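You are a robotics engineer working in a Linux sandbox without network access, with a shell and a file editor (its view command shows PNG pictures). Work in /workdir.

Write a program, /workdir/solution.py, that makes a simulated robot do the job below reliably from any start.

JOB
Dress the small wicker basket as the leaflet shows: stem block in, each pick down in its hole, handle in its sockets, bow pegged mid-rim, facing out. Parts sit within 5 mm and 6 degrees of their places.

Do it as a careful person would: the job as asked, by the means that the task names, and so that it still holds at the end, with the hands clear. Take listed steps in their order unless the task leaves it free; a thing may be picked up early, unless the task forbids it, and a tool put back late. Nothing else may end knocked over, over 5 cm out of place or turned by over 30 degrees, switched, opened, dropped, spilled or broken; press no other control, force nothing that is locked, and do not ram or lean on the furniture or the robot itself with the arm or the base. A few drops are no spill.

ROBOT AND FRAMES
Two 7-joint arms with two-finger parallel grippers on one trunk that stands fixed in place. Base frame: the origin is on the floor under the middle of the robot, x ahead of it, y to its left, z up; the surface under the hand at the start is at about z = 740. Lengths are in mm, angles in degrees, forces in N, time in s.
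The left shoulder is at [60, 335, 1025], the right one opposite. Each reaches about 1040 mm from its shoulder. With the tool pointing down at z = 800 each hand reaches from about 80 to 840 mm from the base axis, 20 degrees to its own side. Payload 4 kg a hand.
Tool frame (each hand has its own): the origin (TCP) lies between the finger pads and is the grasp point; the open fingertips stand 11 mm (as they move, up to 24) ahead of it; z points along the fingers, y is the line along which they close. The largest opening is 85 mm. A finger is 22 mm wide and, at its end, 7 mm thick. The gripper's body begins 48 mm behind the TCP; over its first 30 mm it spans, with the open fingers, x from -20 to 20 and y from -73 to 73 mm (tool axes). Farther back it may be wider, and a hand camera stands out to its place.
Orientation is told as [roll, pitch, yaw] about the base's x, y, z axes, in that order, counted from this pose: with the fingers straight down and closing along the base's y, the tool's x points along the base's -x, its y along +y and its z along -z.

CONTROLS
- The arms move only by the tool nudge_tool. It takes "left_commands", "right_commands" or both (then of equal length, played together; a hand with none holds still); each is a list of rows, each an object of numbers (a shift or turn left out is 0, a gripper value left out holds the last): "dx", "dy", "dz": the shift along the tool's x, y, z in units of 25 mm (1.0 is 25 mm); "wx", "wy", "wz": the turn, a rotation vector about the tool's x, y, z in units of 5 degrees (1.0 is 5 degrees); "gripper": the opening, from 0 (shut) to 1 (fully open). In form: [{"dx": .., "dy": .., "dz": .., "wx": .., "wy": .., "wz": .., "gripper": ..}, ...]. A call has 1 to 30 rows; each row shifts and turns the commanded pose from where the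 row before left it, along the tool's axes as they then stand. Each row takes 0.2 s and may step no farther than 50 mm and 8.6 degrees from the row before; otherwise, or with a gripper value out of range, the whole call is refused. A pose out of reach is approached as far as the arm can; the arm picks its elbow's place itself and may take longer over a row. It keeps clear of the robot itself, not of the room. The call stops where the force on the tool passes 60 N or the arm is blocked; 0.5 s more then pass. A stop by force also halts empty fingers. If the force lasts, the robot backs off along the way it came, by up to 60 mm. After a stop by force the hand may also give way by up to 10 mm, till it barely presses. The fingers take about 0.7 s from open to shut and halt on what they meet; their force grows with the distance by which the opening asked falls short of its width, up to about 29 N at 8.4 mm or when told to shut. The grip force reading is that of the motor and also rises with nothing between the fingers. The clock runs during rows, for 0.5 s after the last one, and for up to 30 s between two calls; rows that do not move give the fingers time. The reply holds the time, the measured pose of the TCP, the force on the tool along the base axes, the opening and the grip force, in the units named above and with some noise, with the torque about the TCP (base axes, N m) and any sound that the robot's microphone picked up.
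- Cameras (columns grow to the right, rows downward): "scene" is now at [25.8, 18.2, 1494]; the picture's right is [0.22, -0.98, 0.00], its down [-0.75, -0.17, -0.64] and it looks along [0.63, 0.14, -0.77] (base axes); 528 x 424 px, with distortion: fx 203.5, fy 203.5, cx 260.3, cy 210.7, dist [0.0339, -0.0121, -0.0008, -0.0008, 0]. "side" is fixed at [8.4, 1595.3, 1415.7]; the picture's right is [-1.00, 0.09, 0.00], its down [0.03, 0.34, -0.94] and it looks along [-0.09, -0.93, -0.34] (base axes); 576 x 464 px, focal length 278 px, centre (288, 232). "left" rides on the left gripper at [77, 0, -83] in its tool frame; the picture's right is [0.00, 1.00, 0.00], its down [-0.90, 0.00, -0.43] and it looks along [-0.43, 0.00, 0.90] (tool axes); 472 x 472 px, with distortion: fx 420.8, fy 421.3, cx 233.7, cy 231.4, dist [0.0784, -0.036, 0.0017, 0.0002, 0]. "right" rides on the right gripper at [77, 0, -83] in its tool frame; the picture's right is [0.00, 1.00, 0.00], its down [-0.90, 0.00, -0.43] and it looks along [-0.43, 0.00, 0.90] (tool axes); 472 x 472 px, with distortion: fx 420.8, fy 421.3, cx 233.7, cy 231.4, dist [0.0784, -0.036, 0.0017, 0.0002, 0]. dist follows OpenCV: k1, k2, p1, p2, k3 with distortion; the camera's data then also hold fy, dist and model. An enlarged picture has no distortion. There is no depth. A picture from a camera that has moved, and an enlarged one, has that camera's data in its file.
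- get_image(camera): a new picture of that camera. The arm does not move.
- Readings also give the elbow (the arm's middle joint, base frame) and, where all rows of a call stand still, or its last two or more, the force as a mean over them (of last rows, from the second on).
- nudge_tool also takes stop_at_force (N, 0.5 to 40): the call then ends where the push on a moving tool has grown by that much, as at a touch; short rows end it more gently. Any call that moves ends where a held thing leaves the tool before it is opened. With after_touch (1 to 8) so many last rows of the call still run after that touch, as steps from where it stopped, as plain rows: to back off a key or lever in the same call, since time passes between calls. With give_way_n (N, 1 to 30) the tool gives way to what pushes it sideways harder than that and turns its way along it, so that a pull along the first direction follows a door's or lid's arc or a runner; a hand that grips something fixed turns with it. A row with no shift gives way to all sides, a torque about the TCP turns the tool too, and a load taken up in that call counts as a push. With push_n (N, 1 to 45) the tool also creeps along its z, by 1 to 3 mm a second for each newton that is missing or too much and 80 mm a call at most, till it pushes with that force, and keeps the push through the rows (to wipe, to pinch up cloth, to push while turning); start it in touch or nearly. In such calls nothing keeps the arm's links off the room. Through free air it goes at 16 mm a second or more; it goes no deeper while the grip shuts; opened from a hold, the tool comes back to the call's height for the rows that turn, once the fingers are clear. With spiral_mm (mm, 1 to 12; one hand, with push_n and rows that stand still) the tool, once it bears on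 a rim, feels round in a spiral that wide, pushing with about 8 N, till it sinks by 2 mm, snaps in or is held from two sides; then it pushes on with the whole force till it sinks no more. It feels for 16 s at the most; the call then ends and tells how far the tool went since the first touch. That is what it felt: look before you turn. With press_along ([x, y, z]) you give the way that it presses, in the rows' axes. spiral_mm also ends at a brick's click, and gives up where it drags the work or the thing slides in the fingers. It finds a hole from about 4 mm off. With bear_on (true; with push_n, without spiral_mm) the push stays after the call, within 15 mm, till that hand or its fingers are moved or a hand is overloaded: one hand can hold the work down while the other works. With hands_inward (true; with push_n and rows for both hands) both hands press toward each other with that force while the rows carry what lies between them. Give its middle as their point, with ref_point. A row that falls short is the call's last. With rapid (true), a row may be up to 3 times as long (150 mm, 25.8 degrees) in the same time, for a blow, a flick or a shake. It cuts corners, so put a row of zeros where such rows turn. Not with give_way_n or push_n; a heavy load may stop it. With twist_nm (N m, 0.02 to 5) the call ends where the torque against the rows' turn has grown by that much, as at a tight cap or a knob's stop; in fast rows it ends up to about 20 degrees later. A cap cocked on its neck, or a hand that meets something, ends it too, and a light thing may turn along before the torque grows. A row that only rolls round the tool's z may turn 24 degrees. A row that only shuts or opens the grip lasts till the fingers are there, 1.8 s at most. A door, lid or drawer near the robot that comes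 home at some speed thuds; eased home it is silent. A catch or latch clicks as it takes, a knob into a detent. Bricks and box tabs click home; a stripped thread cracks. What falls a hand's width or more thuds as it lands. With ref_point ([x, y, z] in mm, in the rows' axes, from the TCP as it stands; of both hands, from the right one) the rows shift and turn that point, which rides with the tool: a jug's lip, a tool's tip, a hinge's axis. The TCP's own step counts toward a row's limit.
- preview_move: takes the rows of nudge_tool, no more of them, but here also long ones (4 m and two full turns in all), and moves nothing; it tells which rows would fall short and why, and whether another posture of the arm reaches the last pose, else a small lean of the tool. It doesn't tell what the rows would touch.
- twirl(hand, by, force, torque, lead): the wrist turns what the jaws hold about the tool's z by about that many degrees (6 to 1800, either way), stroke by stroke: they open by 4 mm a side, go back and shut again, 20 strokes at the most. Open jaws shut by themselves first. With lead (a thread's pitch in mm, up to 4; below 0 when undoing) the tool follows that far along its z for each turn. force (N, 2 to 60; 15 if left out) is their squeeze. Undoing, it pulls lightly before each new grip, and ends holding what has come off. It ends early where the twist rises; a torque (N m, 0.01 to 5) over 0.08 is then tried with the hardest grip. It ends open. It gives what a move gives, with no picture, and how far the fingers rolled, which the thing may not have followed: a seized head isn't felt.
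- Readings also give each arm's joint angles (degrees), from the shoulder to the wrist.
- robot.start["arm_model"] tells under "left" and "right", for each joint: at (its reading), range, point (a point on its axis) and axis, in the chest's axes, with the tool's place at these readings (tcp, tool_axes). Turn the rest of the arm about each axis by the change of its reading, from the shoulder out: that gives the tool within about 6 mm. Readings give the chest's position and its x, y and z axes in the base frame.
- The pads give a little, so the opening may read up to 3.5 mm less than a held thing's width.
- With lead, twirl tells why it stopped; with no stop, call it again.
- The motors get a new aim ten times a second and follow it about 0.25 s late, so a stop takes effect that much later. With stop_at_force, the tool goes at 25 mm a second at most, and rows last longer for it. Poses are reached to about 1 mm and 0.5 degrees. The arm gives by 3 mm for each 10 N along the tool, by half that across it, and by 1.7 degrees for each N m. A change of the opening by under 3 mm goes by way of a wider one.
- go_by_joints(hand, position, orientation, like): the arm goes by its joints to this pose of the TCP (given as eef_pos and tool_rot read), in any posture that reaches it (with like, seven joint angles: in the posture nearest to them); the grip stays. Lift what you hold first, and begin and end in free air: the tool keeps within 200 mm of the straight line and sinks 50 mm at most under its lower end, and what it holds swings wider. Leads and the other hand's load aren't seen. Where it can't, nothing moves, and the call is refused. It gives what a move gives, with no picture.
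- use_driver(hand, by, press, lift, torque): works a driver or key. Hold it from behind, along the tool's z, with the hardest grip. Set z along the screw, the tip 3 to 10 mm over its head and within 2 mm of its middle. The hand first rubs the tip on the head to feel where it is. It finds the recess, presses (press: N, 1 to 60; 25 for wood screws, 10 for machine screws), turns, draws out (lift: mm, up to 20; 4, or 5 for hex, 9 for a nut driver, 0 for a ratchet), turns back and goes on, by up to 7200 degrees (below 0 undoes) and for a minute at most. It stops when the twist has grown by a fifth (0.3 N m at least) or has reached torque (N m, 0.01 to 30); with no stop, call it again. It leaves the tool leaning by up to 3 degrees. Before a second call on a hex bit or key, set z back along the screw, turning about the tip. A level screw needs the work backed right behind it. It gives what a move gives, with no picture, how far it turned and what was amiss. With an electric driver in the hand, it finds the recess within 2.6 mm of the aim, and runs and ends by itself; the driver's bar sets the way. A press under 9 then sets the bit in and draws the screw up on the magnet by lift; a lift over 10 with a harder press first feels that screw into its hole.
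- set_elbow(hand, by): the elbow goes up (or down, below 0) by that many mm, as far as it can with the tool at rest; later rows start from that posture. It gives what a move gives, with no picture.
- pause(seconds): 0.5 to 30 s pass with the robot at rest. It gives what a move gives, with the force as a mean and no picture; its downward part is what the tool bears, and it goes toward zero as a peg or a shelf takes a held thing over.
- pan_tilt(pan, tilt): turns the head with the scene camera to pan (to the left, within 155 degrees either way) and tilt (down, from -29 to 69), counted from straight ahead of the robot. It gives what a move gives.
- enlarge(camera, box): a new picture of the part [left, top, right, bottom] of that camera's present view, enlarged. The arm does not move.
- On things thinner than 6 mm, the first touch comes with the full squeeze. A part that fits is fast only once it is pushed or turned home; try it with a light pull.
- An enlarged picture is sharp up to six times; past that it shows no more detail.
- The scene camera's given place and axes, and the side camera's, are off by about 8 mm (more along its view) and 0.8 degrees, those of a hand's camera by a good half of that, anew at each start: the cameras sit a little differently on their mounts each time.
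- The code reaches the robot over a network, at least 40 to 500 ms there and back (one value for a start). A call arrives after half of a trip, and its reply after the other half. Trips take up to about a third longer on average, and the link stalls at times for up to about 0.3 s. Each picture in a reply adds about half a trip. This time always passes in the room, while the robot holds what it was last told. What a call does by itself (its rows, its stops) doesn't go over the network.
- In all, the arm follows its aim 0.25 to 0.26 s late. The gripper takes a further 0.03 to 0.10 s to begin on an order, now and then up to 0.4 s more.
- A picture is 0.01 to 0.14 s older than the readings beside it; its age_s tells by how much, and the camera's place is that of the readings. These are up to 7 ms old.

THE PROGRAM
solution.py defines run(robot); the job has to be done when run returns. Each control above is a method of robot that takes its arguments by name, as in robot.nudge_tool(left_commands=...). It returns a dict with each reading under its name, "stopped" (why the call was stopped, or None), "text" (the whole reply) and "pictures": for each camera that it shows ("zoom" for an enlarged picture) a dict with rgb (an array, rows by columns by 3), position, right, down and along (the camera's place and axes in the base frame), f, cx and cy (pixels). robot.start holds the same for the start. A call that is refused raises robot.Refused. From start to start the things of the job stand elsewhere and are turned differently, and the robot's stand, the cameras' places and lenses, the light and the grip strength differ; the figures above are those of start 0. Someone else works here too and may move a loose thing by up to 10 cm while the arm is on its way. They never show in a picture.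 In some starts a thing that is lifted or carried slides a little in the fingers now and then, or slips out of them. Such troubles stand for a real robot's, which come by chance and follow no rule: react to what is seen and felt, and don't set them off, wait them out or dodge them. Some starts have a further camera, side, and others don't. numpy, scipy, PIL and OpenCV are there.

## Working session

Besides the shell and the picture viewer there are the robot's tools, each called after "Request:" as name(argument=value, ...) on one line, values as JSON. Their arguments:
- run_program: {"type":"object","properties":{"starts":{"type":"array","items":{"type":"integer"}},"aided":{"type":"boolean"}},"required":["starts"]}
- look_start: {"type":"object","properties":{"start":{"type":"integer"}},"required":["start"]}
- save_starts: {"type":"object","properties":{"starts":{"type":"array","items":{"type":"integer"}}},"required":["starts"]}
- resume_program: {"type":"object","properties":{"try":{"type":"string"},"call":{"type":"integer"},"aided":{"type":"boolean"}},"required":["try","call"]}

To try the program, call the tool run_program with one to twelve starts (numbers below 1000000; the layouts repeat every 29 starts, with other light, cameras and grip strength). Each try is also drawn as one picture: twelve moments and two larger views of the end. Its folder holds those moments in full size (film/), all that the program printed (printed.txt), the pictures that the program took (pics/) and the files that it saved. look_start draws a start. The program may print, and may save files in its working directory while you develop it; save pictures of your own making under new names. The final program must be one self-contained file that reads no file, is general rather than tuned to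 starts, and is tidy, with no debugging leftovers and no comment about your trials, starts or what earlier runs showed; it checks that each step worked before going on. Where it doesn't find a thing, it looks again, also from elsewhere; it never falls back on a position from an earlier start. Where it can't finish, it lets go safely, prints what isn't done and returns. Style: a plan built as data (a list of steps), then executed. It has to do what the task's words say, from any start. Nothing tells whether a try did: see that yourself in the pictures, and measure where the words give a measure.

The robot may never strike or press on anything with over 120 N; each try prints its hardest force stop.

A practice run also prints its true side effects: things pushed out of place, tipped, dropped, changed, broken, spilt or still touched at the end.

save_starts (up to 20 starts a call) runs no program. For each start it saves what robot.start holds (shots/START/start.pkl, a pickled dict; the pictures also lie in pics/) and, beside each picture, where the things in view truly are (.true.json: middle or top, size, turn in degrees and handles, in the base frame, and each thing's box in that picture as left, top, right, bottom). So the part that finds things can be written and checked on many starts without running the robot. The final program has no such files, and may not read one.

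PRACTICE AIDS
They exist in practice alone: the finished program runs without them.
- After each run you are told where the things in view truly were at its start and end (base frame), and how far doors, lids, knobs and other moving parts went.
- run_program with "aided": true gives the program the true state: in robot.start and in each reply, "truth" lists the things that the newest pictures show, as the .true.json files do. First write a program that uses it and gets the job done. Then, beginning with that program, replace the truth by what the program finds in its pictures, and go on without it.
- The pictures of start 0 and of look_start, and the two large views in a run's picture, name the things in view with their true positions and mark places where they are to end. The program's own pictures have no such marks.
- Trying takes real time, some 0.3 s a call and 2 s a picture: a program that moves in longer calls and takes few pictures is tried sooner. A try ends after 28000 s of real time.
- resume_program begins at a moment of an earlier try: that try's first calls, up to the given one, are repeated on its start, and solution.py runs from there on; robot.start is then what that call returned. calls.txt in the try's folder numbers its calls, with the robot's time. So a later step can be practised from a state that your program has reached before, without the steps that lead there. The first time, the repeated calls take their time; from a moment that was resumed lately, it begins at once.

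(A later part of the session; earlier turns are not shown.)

```bash
cd /workdir && ls && wc -l src/* dev/* && cat src/a_base.py src/b_robot.py
```

```text
dev
pics
runs
shots
solution.py
src
start0
tmp
  164 src/a_base.py
  160 src/b_robot.py
  132 src/c_parts.py
  232 src/d_vision.py
  185 src/e_room.py
  355 src/f_job.py
   17 dev/e1.py
   11 dev/e10.py
   29 dev/e2.py
   22 dev/e3.py
   31 dev/e4.py
   46 dev/e5.py
   25 dev/e6.py
   39 dev/e7.py
   37 dev/e8.py
   28 dev/e9.py
   67 dev/lib0.py
   28 dev/log.py
 1608 total
"""Dress the small wicker basket: stem block, twelve picks, handle and bow.

Lengths are in mm and angles in degrees. A pose is a 4 x 4 matrix in the base frame.
"""
import itertools
from dataclasses import dataclass
from functools import cached_property

import cv2
import numpy as np
from scipy import ndimage
from scipy.optimize import least_squares
from scipy.spatial.transform import Rotation


class Trouble(Exception):
    """A step did not work."""


class Slipped(Trouble):
    """The held thing has left the fingers."""


# ---------------------------------------------------------------- geometry

UP = np.array([0.0, 0.0, 1.0])
TOOL_DOWN = np.diag([-1.0, 1.0, -1.0])


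def norm(vectors):
    return np.linalg.norm(vectors, axis=-1)


def unit(vector):
    return np.asarray(vector, float) / np.linalg.norm(vector)


def wrap(angle, period=360):
    return (angle + period / 2) % period - period / 2


def heading(vector):
    return np.degrees(np.arctan2(vector[1], vector[0]))


def level(angle):
    """The level unit vector with this heading."""
    return np.array([np.cos(np.radians(angle)), np.sin(np.radians(angle)), 0.0])


def spin(vector):
    return Rotation.from_rotvec(vector, degrees=True).as_matrix()


def spin_of(matrix):
    return Rotation.from_matrix(matrix).as_rotvec(degrees=True)


def pose_of(place, axes=np.eye(3)):
    pose = np.eye(4)
    pose[:3, :3], pose[:3, 3] = axes, place
    return pose


def standing(x, y, z, yaw):
    """The pose of an upright thing."""
    return pose_of([x, y, z], spin(UP * yaw))


def yaw_of(pose):
    return heading(pose[:3, 0])


def inverse(pose):
    return np.linalg.inv(pose)


def placed(pose, points):
    return np.asarray(points, float) @ pose[:3, :3].T + pose[:3, 3]


def shifted(pose, shift):
    return pose_of(pose[:3, 3] + shift, pose[:3, :3])


def between(first, second, share):
    turn = spin_of(first[:3, :3].T @ second[:3, :3])
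    return pose_of(first[:3, 3] * (1 - share) + second[:3, 3] * share,
                   first[:3, :3] @ spin(turn * share))


def leaning(toward, tilt, roll=0):
    """Tool axes: fingers down but swung toward a heading, the hand's camera on that side."""
    swing = Rotation.from_euler("ZYZ", [toward, -tilt, roll], degrees=True)
    return swing.as_matrix() @ np.diag([1.0, -1.0, -1.0])


def grid(first, second):
    """All pairs of two ranges, as an array of rows by columns by 2."""
    return np.stack(np.meshgrid(first, second, indexing="ij"), -1)


def at_height(points, z):
    points = np.asarray(points, float)
    return np.concatenate([points[..., :2], np.full(points.shape[:-1] + (1,), z, float)], -1)


# ---------------------------------------------------------------- pictures

class View:
    """A picture with its camera; `mount` corrects the camera's given place and axes."""

    def __init__(self, picture, mount=np.zeros(6)):
        self.picture = picture
        self.rgb = np.ascontiguousarray(picture["rgb"][..., :3])
        given = np.array([picture[key] for key in ("right", "down", "along")], float).T
        left, _, right = np.linalg.svd(given)
        given = left @ right
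        self.place = np.asarray(picture["position"], float) + given @ mount[:3]
        self.axes = given @ spin(mount[3:])
        self.focal = np.array([picture["f"], picture.get("fy", picture["f"])], float)
        self.middle = np.array([picture["cx"], picture["cy"]], float)
        self.size = np.array(self.rgb.shape[1::-1])
        self.lens = picture.get("dist")

    @cached_property
    def cast(self):
        """The warmth of the coolest stretch of the picture, which is the table's paint."""
        coarse = self.rgb[::6, ::6].reshape(-1, 3) + 4.0
        coarse = coarse[coarse.max(1) >= np.percentile(coarse.max(1), 30)]
        return np.percentile(np.log(coarse[:, 0] / coarse[:, 2]), 10)

    def project(self, points):
        local = (np.asarray(points, float) - self.place) @ self.axes
        depth = np.maximum(local[..., 2], 1.0)
        x, y = local[..., 0] / depth, local[..., 1] / depth
        if self.lens is not None:
            k1, k2, p1, p2, k3 = self.lens
            rr = np.minimum(x * x + y * y, 3.0)
            gain = 1 + rr * (k1 + rr * (k2 + rr * k3))
            x, y = (x * gain + 2 * p1 * x * y + p2 * (rr + 2 * x * x),
                    y * gain + 2 * p2 * x * y + p1 * (rr + 2 * y * y))
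        return np.stack([x, y], -1) * self.focal + self.middle

    def shows(self, points, border=3):
        pixels = self.project(points)
        return np.all((pixels > border) & (pixels < self.size - 1 - border), -1)

    def colours(self, points):
        """The colours seen at an array of points."""
        pixels = self.project(points)
        image = self.rgb.astype(np.float32)
        return np.stack([ndimage.map_coordinates(image[..., channel], [pixels[..., 1], pixels[..., 0]],
                                                 order=1, mode="nearest")
                         for channel in range(3)], -1)

    def tones(self, points):
        """Warmth (0 on the table's paint, 0.8 on wood), greenness and lightness."""
        red, green, blue = np.moveaxis(np.log(self.colours(points) + 4), -1, 0)
        return np.stack([red - blue - self.cast, green - (red + blue) / 2, (red + green + blue) / 3], -1)

    def wood(self, points):
        """From 0 where the table or something grey is seen to 1 where wood or wicker is."""
        return np.clip((self.tones(points)[..., 0] - 0.3) / 0.35, 0, 1)


# ---------------------------------------------------------------- the robot

FULL_OPENING = 85.0
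CAMERA_PLACE = np.array([77.0, 0.0, -83.0])
CAMERA_ALONG = np.array([-0.4292, 0.0, 0.9032])
CAMERA_DOWN_TILT = 25
EASY_POSTURE = [0, 10, 0, 80, 0, 90, 0]


class Rig:
    """The robot, its newest readings and what is known of its cameras' mounts."""

    def __init__(self, robot):
        self.robot = robot
        self.reading = dict(robot.start)
        self.scene_frame = robot.start["pictures"]["scene"]
        self.arms = [Arm(self, "left", 1), Arm(self, "right", -1)]

    def call(self, control, **arguments):
        try:
            reply = getattr(self.robot, control)(**arguments)
        except self.robot.Refused as refusal:
            raise Trouble(f"{control} was refused: {refusal}") from refusal
        self.reading.update(reply)
        return reply

    def picture(self, camera, box=None):
        if box is None:
            return self.call("get_image", camera=camera)["pictures"][camera]
        return self.call("enlarge", camera=camera, box=box)["pictures"]["zoom"]

    def scene_view(self, points, mount=np.zeros(6)):
        """The head camera's picture, enlarged round these points."""
        whole = View(self.scene_frame, mount)
        pixels = whole.project(np.reshape(points, (-1, 3)))
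        low, high = pixels.min(0), pixels.max(0)
        half = whole.size * np.clip(np.max((high - low + 4) / whole.size), 1 / 6, 1) / 2
        middle = np.clip((low + high) / 2, half, whole.size - half)
        box = [int(round(edge)) for edge in (*(middle - half), *(middle + half))]
        return View(self.picture("scene", box), mount)


class Arm:
    def __init__(self, rig, name, side):
        self.rig, self.name, self.side = rig, name, side
        self.shoulder = np.array([60.0, 335.0 * side, 1025.0])
        self.rest = pose_of([340, 500 * side, 1150], leaning(0, 10))
        self.mount = np.zeros(6)
        self.scene_mount = np.zeros(6)
        self.aim = self.pose
        self.opening = FULL_OPENING
        self.held = None
        self.hold = None

    def read(self, key):
        return np.array(self.rig.reading[f"{self.name}_{key}"], float)

    @property
    def pose(self):
        turn = Rotation.from_euler("xyz", self.read("tool_rot"), degrees=True)
        return pose_of(self.read("eef_pos"), turn.as_matrix() @ TOOL_DOWN)

    @property
    def width(self):
        return float(self.read("gripper_width"))

    def reach(self, pose):
        """How far inside the arm's easy range a pose lies, roughly in mm."""
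        span = pose[:3, 3] - 310 * pose[:3, 2] - self.shoulder
        distance = norm(span)
        if not 250 < distance < 730:
            return min(720 - distance, distance - 290)
        foot = (421 ** 2 - 314 ** 2 + distance ** 2) / (2 * distance)
        elbow = span / distance * foot + unit(UP - span * span[2] / distance ** 2) * np.sqrt(421 ** 2 - foot ** 2)
        forearm = unit(span - elbow)
        bend = np.degrees(np.arccos(forearm @ pose[:3, 2]))
        roll = np.degrees(np.arccos(np.clip(unit(np.cross(pose[:3, 2], forearm)) @ pose[:3, 1], -1, 1)))
        return min(720 - distance, distance - 290, 5 * (112 - bend), 5 * (bend - 15), 3 * (160 - roll))

    def rows(self, path, step, turn):
        rows, last = [], self.aim
        for pose in path:
            shift = pose[:3, 3] - last[:3, 3]
            swing = spin_of(last[:3, :3].T @ pose[:3, :3])
            count = int(np.ceil(max(norm(shift) / step, norm(swing[:2]) / turn, norm(swing) / 8.4, 1)))
            if norm(shift) < 0.1 and norm(swing[:2]) < 0.01:
                count = int(abs(swing[2]) / 20) + 1
            for index in range(count):
                axes = last[:3, :3] @ spin(swing * index / count)
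                values = np.r_[shift @ axes / 25, swing / 5] / count
                rows.append(dict(zip(("dx", "dy", "dz", "wx", "wy", "wz"), np.round(values, 4).tolist())))
            last = pose
        return rows

    def send(self, rows, **options):
        """Plays rows and tells why they were stopped, if they were."""
        for first in range(0, len(rows), 30):
            reply = self.rig.call("nudge_tool", **{f"{self.name}_commands": rows[first:first + 30]},
                                  **options)
            if reply["stopped"]:
                self.aim = self.pose
                self.check_hold(reply["stopped"])
                return reply["stopped"]
        return None

    def check_hold(self, stop=None):
        if self.held and ("left the" in (stop or "") or self.width < 0.4 * GRASPS[self.held.kind].width):
            raise Slipped(f"the {self.held.kind} left the fingers")

    def move(self, *path, step=45, turn=8):
        """Moves through free air."""
        stop = self.send(self.rows(path, step, turn))
        if stop or norm(self.pose[:3, 3] - path[-1][:3, 3]) > 15:
            self.aim = self.pose
            raise Trouble(f"the {self.name} hand did not arrive: {stop}")
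        self.aim = path[-1]
        self.check_hold()

    def feel(self, goal, force, step=5):
        """Moves slowly toward a pose and tells whether a touch ended the move."""
        if self.send(self.rows([goal], step, 2), stop_at_force=force):
            return True
        self.aim = goal
        return False

    def joints_to(self, pose, posture):
        angles = Rotation.from_matrix(pose[:3, :3] @ TOOL_DOWN).as_euler("xyz", degrees=True)
        reply = self.rig.call("go_by_joints", hand=self.name, position=pose[:3, 3].tolist(),
                              orientation=angles.tolist(), like=list(posture))
        self.aim = self.pose if reply["stopped"] else pose
        self.check_hold(reply["stopped"])

    def settle(self, pose, points=np.zeros(3), tolerance=0.6):
        """Takes up a near pose exactly, judged by points that ride with the tool."""
        aim = pose
        for _ in range(4):
            self.joints_to(aim, self.read("joint angles").tolist())
            errors = np.atleast_2d(placed(pose, points) - placed(self.pose, points))
            if norm(errors[:, :2]).max() < tolerance:
                return
            aim = shifted(aim, 0.6 * errors.mean(0))

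    def grip(self, opening):
        self.opening = float(np.clip(opening, 0, FULL_OPENING))
        self.send([{"gripper": self.opening / FULL_OPENING}])
        return self.width

    def view(self, zoom=1):
        box = None
        if zoom > 1:
            half = int(236 / zoom)
            box = [236 - half, 236 - half, 236 + half, 236 + half]
        return View(self.rig.picture(self.name, box), self.mount)


def viewing(point, distance, axes):
    """The tool pose at which the hand's camera looks at a point."""
    return pose_of(point - axes @ (CAMERA_PLACE + CAMERA_ALONG * distance), axes)
```

```bash
cd /workdir && cat src/c_parts.py src/d_vision.py
```

```text
# ---------------------------------------------------------------- the kit
# A thing's frame has its origin at the middle of its foot; x points from front to back.

TABLE = 740.0
BLOCK = np.array([56.0, 252.0, 45.0])
RACK = np.array([190.0, 116.0, 40.0])
HOLDER = np.array([312.0, 36.0, 34.0])
STAND = np.array([60.0, 90.0, 12.0])

BLOCK_HOLES = np.array([(18, 94.5 - 42 * index, 45) for index in range(6)]
                       + [(-18, 115.5 - 42 * index, 45) for index in range(6)])
RACK_HOLES = np.array([(x, y, 10.0) for x in (-75, 0, 75) for y in (-38, 38)])

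RIM_TOP, RIM_RADIUS, RIM_STRAIGHT = 110.0, 56.0, 98.0
BASKET_FLOOR = 6.0
SOCKETS = np.array([(0, 141.0, 105.0), (0, -141.0, 105.0)])
HEAD_TONES = {"berry": (1.25, -0.44), "cotton": (0.3, 0.02), "star": (1.35, 0.29),
              "eucalyptus": (0.0, 0.2), "willow": (0.92, 0.53), None: (0.82, 0.08)}
LENGTHS = {"berry": 155, "cotton": 149, "star": 166, "eucalyptus": 171, "willow": 205}
HOLE_DEPTH = 35.0
LEAFLET = (["eucalyptus"] + ["willow"] * 4 + ["eucalyptus"]
           + ["berry", "cotton", "star", "star", "cotton", "berry"])
HANDLE_TOP, HANDLE_SPAN, HANDLE_IN_HOLDER, SOCKET_DEPTH = 195.0, 141.0, 8.0, 30.0
KNOB = 24.0
BOW_ON_STAND = 111.0


def rectangle(size, grow=0.0, pitch=4.0):
    """Points along the outline of a box's top, and the outward directions there."""
    points, normals = [], []
    for axis, sign in itertools.product((0, 1), (-1, 1)):
        normal, along = np.eye(3)[axis] * sign, np.eye(3)[1 - axis]
        reach = size[1 - axis] / 2 + grow - pitch
        for offset in np.linspace(-reach, reach, int(2 * reach / pitch) + 1):
            points.append(normal * (size[axis] / 2 + grow) + along * offset + UP * size[2])
            normals.append(normal)
    return np.array(points), np.array(normals)


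def oval(radius, z, pitch=4.0):
    """Points along the basket's rim at this radius, and the outward directions there."""
    points, normals = [], []
    for sign in (-1, 1):
        for y in np.arange(-RIM_STRAIGHT, RIM_STRAIGHT, pitch):
            points.append([sign * radius, sign * y, z])
            normals.append([sign, 0, 0])
        for angle in np.arange(0, 180, np.degrees(pitch / radius)):
            points.append(sign * (level(angle) * radius + [0, RIM_STRAIGHT, 0]) + UP * z)
            normals.append(sign * level(angle))
    return np.array(points), np.array(normals, float)


def filled(size, pitch=4.0):
    """Points all over a box's top."""
    spans = [np.linspace(-side / 2 + pitch / 2, side / 2 - pitch / 2, int(side / pitch)) for side in size[:2]]
    return at_height(grid(*spans).reshape(-1, 2), size[2])


def balls(points, radius):
    points = np.reshape(points, (-1, 3))
    return np.c_[points, np.full(len(points), radius, float)]


def box_balls(size, radius=10):
    return balls(filled(size, 1.6 * radius) - UP * radius, radius)


def pick_balls(kind, head):
    stem = balls([UP * z for z in range(4, LENGTHS[kind] - 25, 10)], 4)
    return np.vstack([stem, [(0, y, LENGTHS[kind] - depth, radius) for y, depth, radius in head]])


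def handle_balls():
    arch = [(HANDLE_SPAN * np.cos(angle), 0, 50 + (HANDLE_TOP - 50) * np.sin(angle) ** 0.8)
            for angle in np.linspace(0, np.pi, 46)[1:-1]]
    legs = [(x, 0, z) for x in (-HANDLE_SPAN, HANDLE_SPAN) for z in range(6, 62, 9)]
    return balls(arch + legs, 7)


# Each thing as a heap of balls (x, y, z, radius). The bow's origin is the top of its peg's slot.
SHAPES = {
    "block": box_balls(BLOCK), "rack": box_balls(RACK), "holder": box_balls(HOLDER),
    "stand": np.vstack([box_balls(STAND, 8),
                        balls([(0, y, z) for y in range(-24, 25, 12) for z in range(21, 106, 12)], 7)]),
    "basket": np.vstack([balls(oval(RIM_RADIUS, RIM_TOP - 6, 6)[0], 6)]
                        + [balls(oval(RIM_RADIUS - 2, z, 14)[0], 7) for z in (85, 60, 35, 12)]),
    "handle": handle_balls(),
    "bow": np.vstack([balls([UP * KNOB], 9), balls([(x, 0, z) for x in (-8, 8) for z in range(-45, 10, 9)], 6),
                      balls([(-16, y, z) for y in range(-32, 33, 16) for z in (-20, -38, -56, -74)], 9)]),
    "willow": pick_balls("willow", [(0, 12, 9), (0, 28, 19), (0, 44, 20), (0, 60, 20), (0, 78, 16)]),
    "eucalyptus": pick_balls("eucalyptus", [(0, 16, 16), (0, 33, 18.5), (0, 52, 18)]),
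    "berry": pick_balls("berry", [(0, 17, 16.5), (0, 25, 15)]),
    "cotton": pick_balls("cotton", [(0, 16.5, 16.5)]),
    "star": pick_balls("star", [(0, 4, 4), (0, 11, 6), (0, 20, 7), (-8, 17, 6), (8, 17, 6),
                                (-15, 15, 4), (15, 15, 4), (-9, 31, 5), (9, 31, 5)]),
}


@dataclass
class Grasp:
    """Where a thing is pinched, in its own frame, and how."""
    point: tuple
    width: float
    ahead: float
    headings: tuple
    squeeze: float = FULL_OPENING


ALL_ROUND = tuple(range(-100, 101, 10))
GRASPS = {
    "block": Grasp((0, 0, 42), 56, 14, (-90, 90)),
    "willow": Grasp((0, 0, 180), 40, 12, ALL_ROUND),
    "eucalyptus": Grasp((0, 0, 149), 36, 14, ALL_ROUND),
    "berry": Grasp((0, 0, 138), 33, 15, ALL_ROUND),
    "cotton": Grasp((0, 0, 132), 33, 15, ALL_ROUND, 8),
    "star": Grasp((0, 0, 151), 38, 15, (0,)),
    "handle": Grasp((0, 0, HANDLE_TOP), 14, 10, (0, 180)),
    "bow": Grasp((0, 0, KNOB), 17, 14, ALL_ROUND),
}


@dataclass(eq=False)
class Thing:
    kind: str
    pose: np.ndarray
    done: bool = False

    def balls(self, pose=None):
        shape = SHAPES[self.kind]
        return np.c_[placed(self.pose if pose is None else pose, shape[:, :3]), shape[:, 3]]


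# ---------------------------------------------------------------- finding things

WORK_AREA = ((220, 880), (-520, 720))


def box_marks(size):
    """Marks of a wooden box: (heights at which wood is looked for, points, weight)."""
    heights = (3, size[2])
    return [(heights, filled(size), 1), (heights, rectangle(size, 10)[0], -1)]


def ring(radius, angles):
    return np.array([level(angle) * radius for angle in angles])


MARKS = {
    "block": box_marks(BLOCK),
    "rack": box_marks(RACK),
    "holder": box_marks(HOLDER),
    "basket": [((104,), oval(RIM_RADIUS, 0)[0], 0.7), ((104, 30), oval(RIM_RADIUS - 22, 0)[0], 0.3),
               ((104, 5), oval(RIM_RADIUS + 18, 0)[0], -1)],
    "stand": [((STAND[2],), filled(STAND), 0.5), ((3, STAND[2]), rectangle(STAND, 10)[0], -0.5),
              ((135,), ring(4, range(0, 360, 60)), 0.5), ((135,), ring(20, range(-80, 81, 20)), -0.5)],
}


def best_places(layers, cells, yaws, count, allowed=True):
    """The best (score, x, y, yaw) for layers of (map over the cells, points, weight)."""
    pitch = cells[1, 0, 0] - cells[0, 0, 0]
    scores = np.zeros((len(yaws),) + cells.shape[:2], np.float32)
    for score, yaw in zip(scores, yaws):
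        for image, points, weight in layers:
            offsets = np.rint((points @ spin(UP * yaw).T)[:, :2] / pitch).astype(int)
            half = np.abs(offsets).max(0)
            kernel = np.zeros(2 * half + 1, np.float32)
            np.add.at(kernel, tuple((offsets + half).T), weight / len(points))
            score += cv2.filter2D(image.astype(np.float32), -1, kernel, borderType=cv2.BORDER_REPLICATE)
    best, places = np.where(allowed, scores.max(0), -9), []
    for _ in range(count):
        index = np.unravel_index(best.argmax(), best.shape)
        places.append((float(best[index]), *cells[index], yaws[scores[:, index[0], index[1]].argmax()]))
        best[norm(cells - cells[index]) < 90] = -9
    return places


def candidates(views, name, count=3, area=WORK_AREA, yaws=np.arange(-90, 90, 3.0)):
    """Rough poses of a thing on the table, as (score, pose), the best first."""
    cells = grid(np.arange(*area[0], 4.0), np.arange(*area[1], 4.0))

    def wood_at(z):
        points = at_height(cells, TABLE + z)
        seen = np.array([view.shows(points) for view in views])
        return ((seen * [view.wood(points) for view in views]).sum(0) + 0.005) / (seen.sum(0) + 0.01)

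    layers = [(np.min([wood_at(z) for z in heights], 0), points, weight)
              for heights, points, weight in MARKS[name]]
    return [(score, standing(x, y, TABLE, yaw))
            for score, x, y, yaw in best_places(layers, cells, yaws, count)]


def fit_level(pose, misfit, scale):
    """The upright pose near the given one with the least misfit, and what misfit remains."""
    def posed(values):
        return standing(values[0], values[1], pose[2, 3], values[2])

    start = np.array([pose[0, 3], pose[1, 3], yaw_of(pose)])
    fit = least_squares(lambda values: np.r_[misfit(posed(values)).ravel(), (values - start) * 0.01],
                        start, loss="cauchy", f_scale=scale)
    return posed(fit.x), misfit(posed(fit.x))


def fit_outline(view, pose, outline):
    """Fits an outline to the edge of the wood; gives the pose and the share of it that fits."""
    points, normals = outline
    for reach in (14, 5, 3):
        offsets = np.arange(-reach - 3, reach + 3.1, 0.5)
        lines = placed(pose, points[:, None] + normals[:, None] * offsets[:, None])
        colours = view.colours(lines)
        warmth = (colours[..., 0] - colours[..., 2] * np.exp(view.cast + 0.15)).clip(0)
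        warmth /= np.percentile(warmth, 85) + 1
        fall = -ndimage.gaussian_filter1d(warmth, 2, axis=1, order=1)[:, 6:-6]
        peak = fall.argmax(1)
        near = np.abs(np.arange(fall.shape[1]) - peak[:, None]) <= 3
        weights = near * fall.clip(1e-6) ** 2
        edges = points + normals * ((weights @ offsets[6:-6]) / weights.sum(1))[:, None]
        found = (fall.max(1) > 0.04) & view.shows(lines[:, 0]) & view.shows(lines[:, -1])
        if found.sum() < 10:
            return pose, 0.0
        edges = placed(pose, edges[found])
        pose, misfit = fit_level(pose, lambda trial: np.sum(
            (placed(inverse(trial), edges) - points[found]) * normals[found], 1), reach / 4)
    return pose, float(np.sum(np.abs(misfit) < 1.5) / len(points))


def dark_spot(view, point, radius):
    """The middle of the round dark spot on wood that lies near this point, or None."""
    span = np.arange(-radius - 4, radius + 4.1, 0.25)
    offsets = at_height(grid(span, span), 0)
    distance = norm(offsets)
    if not view.shows(point + offsets[[0, 0, -1, -1], [0, -1, 0, -1]]).all():
        return None
    for _ in range(4):
        red = view.colours(point + offsets)[..., 0] + 1
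        around = red[(distance > radius + 2) & (distance < radius + 3.2)]
        light, floor = np.median(around), np.percentile(red[distance < radius + 1], 8)
        dark = np.clip(((light - red) / max(light - floor, 1) - 0.35) / 0.3, 0, 1) * (distance < radius + 2)
        if floor > 0.7 * light or dark.sum() < 10:
            return None
        point = point + np.tensordot(dark, offsets, 2) / dark.sum()
    size = np.sqrt(dark.sum() / np.pi) * 0.25
    clean = np.percentile(around, 8) > (light + floor) / 2
    return point if clean and 0.7 < size / radius < 1.35 else None


def block_holes(view, pose, reach, swing, among=range(12)):
    """The block's holes that are seen near a rough pose of it, by their numbers."""
    span = np.arange(-130 - reach, 130 + reach, 1.0)
    cells = grid(span + pose[0, 3], span + pose[1, 3])
    light = np.log(view.colours(at_height(cells, pose[2, 3] + BLOCK[2]))[..., 0] + 10)
    around = np.min([np.roll(light, np.rint(shift[:2]).astype(int), (0, 1))
                     for shift in ring(7, range(0, 360, 45))], 0)
    spots = cv2.GaussianBlur(np.clip(around - light, 0, 0.6), (0, 0), 1.5)
    yaws = yaw_of(pose) + np.arange(-swing, swing + 0.1, 1.0)
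    allowed = norm(cells - pose[:2, 3]) <= reach
    _, x, y, yaw = best_places([(spots, BLOCK_HOLES[list(among)], 1)], cells, yaws, 1, allowed)[0]
    pose = standing(x, y, pose[2, 3], yaw)
    holes = {index: dark_spot(view, placed(pose, BLOCK_HOLES[index]), 3.3) for index in among}
    return {index: hole for index, hole in holes.items() if hole is not None}


def fit_block(pose, holes):
    """The block's pose from its holes, and how many of them agree with it."""
    if len(holes) < 2:
        return pose, 0
    model, seen = BLOCK_HOLES[list(holes)], np.array(list(holes.values()))
    pose = shifted(pose, at_height(np.median(seen - placed(pose, model), 0), 0))
    pose, misfit = fit_level(pose, lambda trial: (placed(trial, model) - seen)[:, :2], 1.5)
    return pose, int(np.sum(norm(misfit) < 2))


def head_kind(view, foot, yaw):
    """The kind of pick that stands with its foot here, or None."""
    patch = at_height(grid(np.arange(-4, 4.1), np.arange(-9, 9.1)).reshape(-1, 2), 0) @ spin(UP * yaw).T
    tones = np.array(list(HEAD_TONES.values()))
    votes = {}
    for kind, length in LENGTHS.items():
        seen = view.tones(foot + patch + UP * (length - 18))[:, None, :2]
        nearest = norm((seen - tones) * [1, 2]).argmin(1)
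        votes[kind] = np.mean(nearest == list(HEAD_TONES).index(kind))
    kind = max(votes, key=votes.get)
    return kind, votes[kind]


def find_rod(view, tip, axis, radius, length, reach):
    """A brown rod before the table, near its expected tip and axis: two points of it, or None."""
    sight = unit(view.place - tip)
    side = unit(np.cross(axis, sight))
    ups, across = np.arange(-reach - 10, length, 0.5), np.arange(-reach - 14, reach + 14, 0.25)
    colours = view.colours(tip + ups[:, None, None] * axis + across[:, None] * side)
    warmth = (colours[..., 0] - colours[..., 2] * np.exp(view.cast + 0.1)) / np.median(colours[..., 2])
    brown = np.clip(warmth / 0.25, 0, 1)
    core = ndimage.uniform_filter1d(brown, int(6 * radius) | 1, axis=1)
    flank = int(4 * (2 * radius + 3))
    ridge = core - np.maximum(np.roll(core, flank, 1), np.roll(core, -flank, 1))

    def along_line(image, offsets):
        columns = np.rint((offsets - across[0]) * 4).astype(int).clip(0, len(across) - 1)
        return image[np.arange(len(ups)), columns]

    ends = grid(np.arange(-reach, reach + 0.1), np.arange(-reach, reach + 0.1)).reshape(-1, 2)
    ends = ends[np.abs(ends[:, 0] - ends[:, 1]) <= 0.3 * length]
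    lines = ends[:, :1] + (ends[:, 1:] - ends[:, :1]) * ups / length
    line = lines[along_line(ridge, lines)[:, ups > 0].mean(1).argmax()]
    evidence = np.cumsum((along_line(ridge, line) - 0.3)[::-1])[::-1]
    if evidence.max() < 0.25 * length:
        return None
    rows = (along_line(ridge, line) > 0.4) & (ups > ups[evidence.argmax()] + 4)
    if rows.sum() < 16:
        return None
    for _ in range(2):
        weights = brown[rows] * (np.abs(across - line[rows, None]) < radius + 3.5) + 1e-9
        middles = weights @ across / weights.sum(1)
        good = np.abs(middles - line[rows]) <= max(0.4, np.percentile(np.abs(middles - line[rows]), 80))
        slope, offset = np.polyfit(ups[rows][good], middles[good], 1)
        line = offset + slope * ups
    strength = along_line(ndimage.uniform_filter1d(warmth, int(4 * radius) | 1, axis=1), line)
    first = np.flatnonzero(rows)[:16]
    evidence = np.cumsum((strength - 0.4 * np.median(strength[first]))[::-1])[::-1]
    end = ups[np.where(np.abs(ups - ups[first[0]] + 4) < 8, evidence, -np.inf).argmax()]
    end += 0.5 * radius * abs(sight @ axis) / np.sqrt(1 - (sight @ axis) ** 2)
    return [tip + axis * up + side * (offset + slope * up) for up in (end, length)]


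def fit_hold(hold, pinch, sightings):
    """Refits a held thing's pose in the hand to sightings of its rods.

    A sighting is (tool pose, camera place, the rod's tip in the thing's frame, the two points seen).
    Gives the pose and the worst misfit.
    """
    def posed(values):
        turn = spin(values[3:6])
        return hold @ pose_of(pinch + values[:3] - turn @ pinch, turn)

    def misfits(values):
        errors = []
        for tool, camera, tip, (low, high) in sightings:
            side = unit(np.cross(high - low, camera - low))
            up = unit(np.cross(camera - low, side))
            foot, top = placed(tool @ posed(values), [tip, tip + UP * norm(high - low)])
            errors += [(foot - low) @ side - values[6], ((foot - low) @ up - values[7]) / 2,
                       ((top - high) @ side - values[6]) * min(1, norm(high - low) / 80)]
        return np.array(errors)

    leeway = np.array([4, 4, 4, 8, 8, 8, 0.8, 1.5])
    fit = least_squares(lambda values: np.r_[misfits(values) / 0.3, values / leeway], np.zeros(8))
    return posed(fit.x), float(np.abs(misfits(fit.x)).max())


def fit_mount(block, sightings, leeway):
    """Fits a camera's mount and the block's pose to sightings (picture, holes' numbers, pixels)."""
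    def posed(values):
        return standing(*(block[:3, 3] + values[6:9]), yaw_of(block) + values[9])

    def misfits(values):
        return np.concatenate([View(picture, values[:6]).project(placed(posed(values), BLOCK_HOLES[numbers]))
                               - pixels for picture, numbers, pixels in sightings]).ravel()

    fit = least_squares(lambda values: np.r_[misfits(values), 0.3 * values / leeway], np.zeros(10),
                        x_scale=leeway, loss="soft_l1", f_scale=0.7)
    return fit.x[:6], posed(fit.x), float(np.std(misfits(fit.x)))
```

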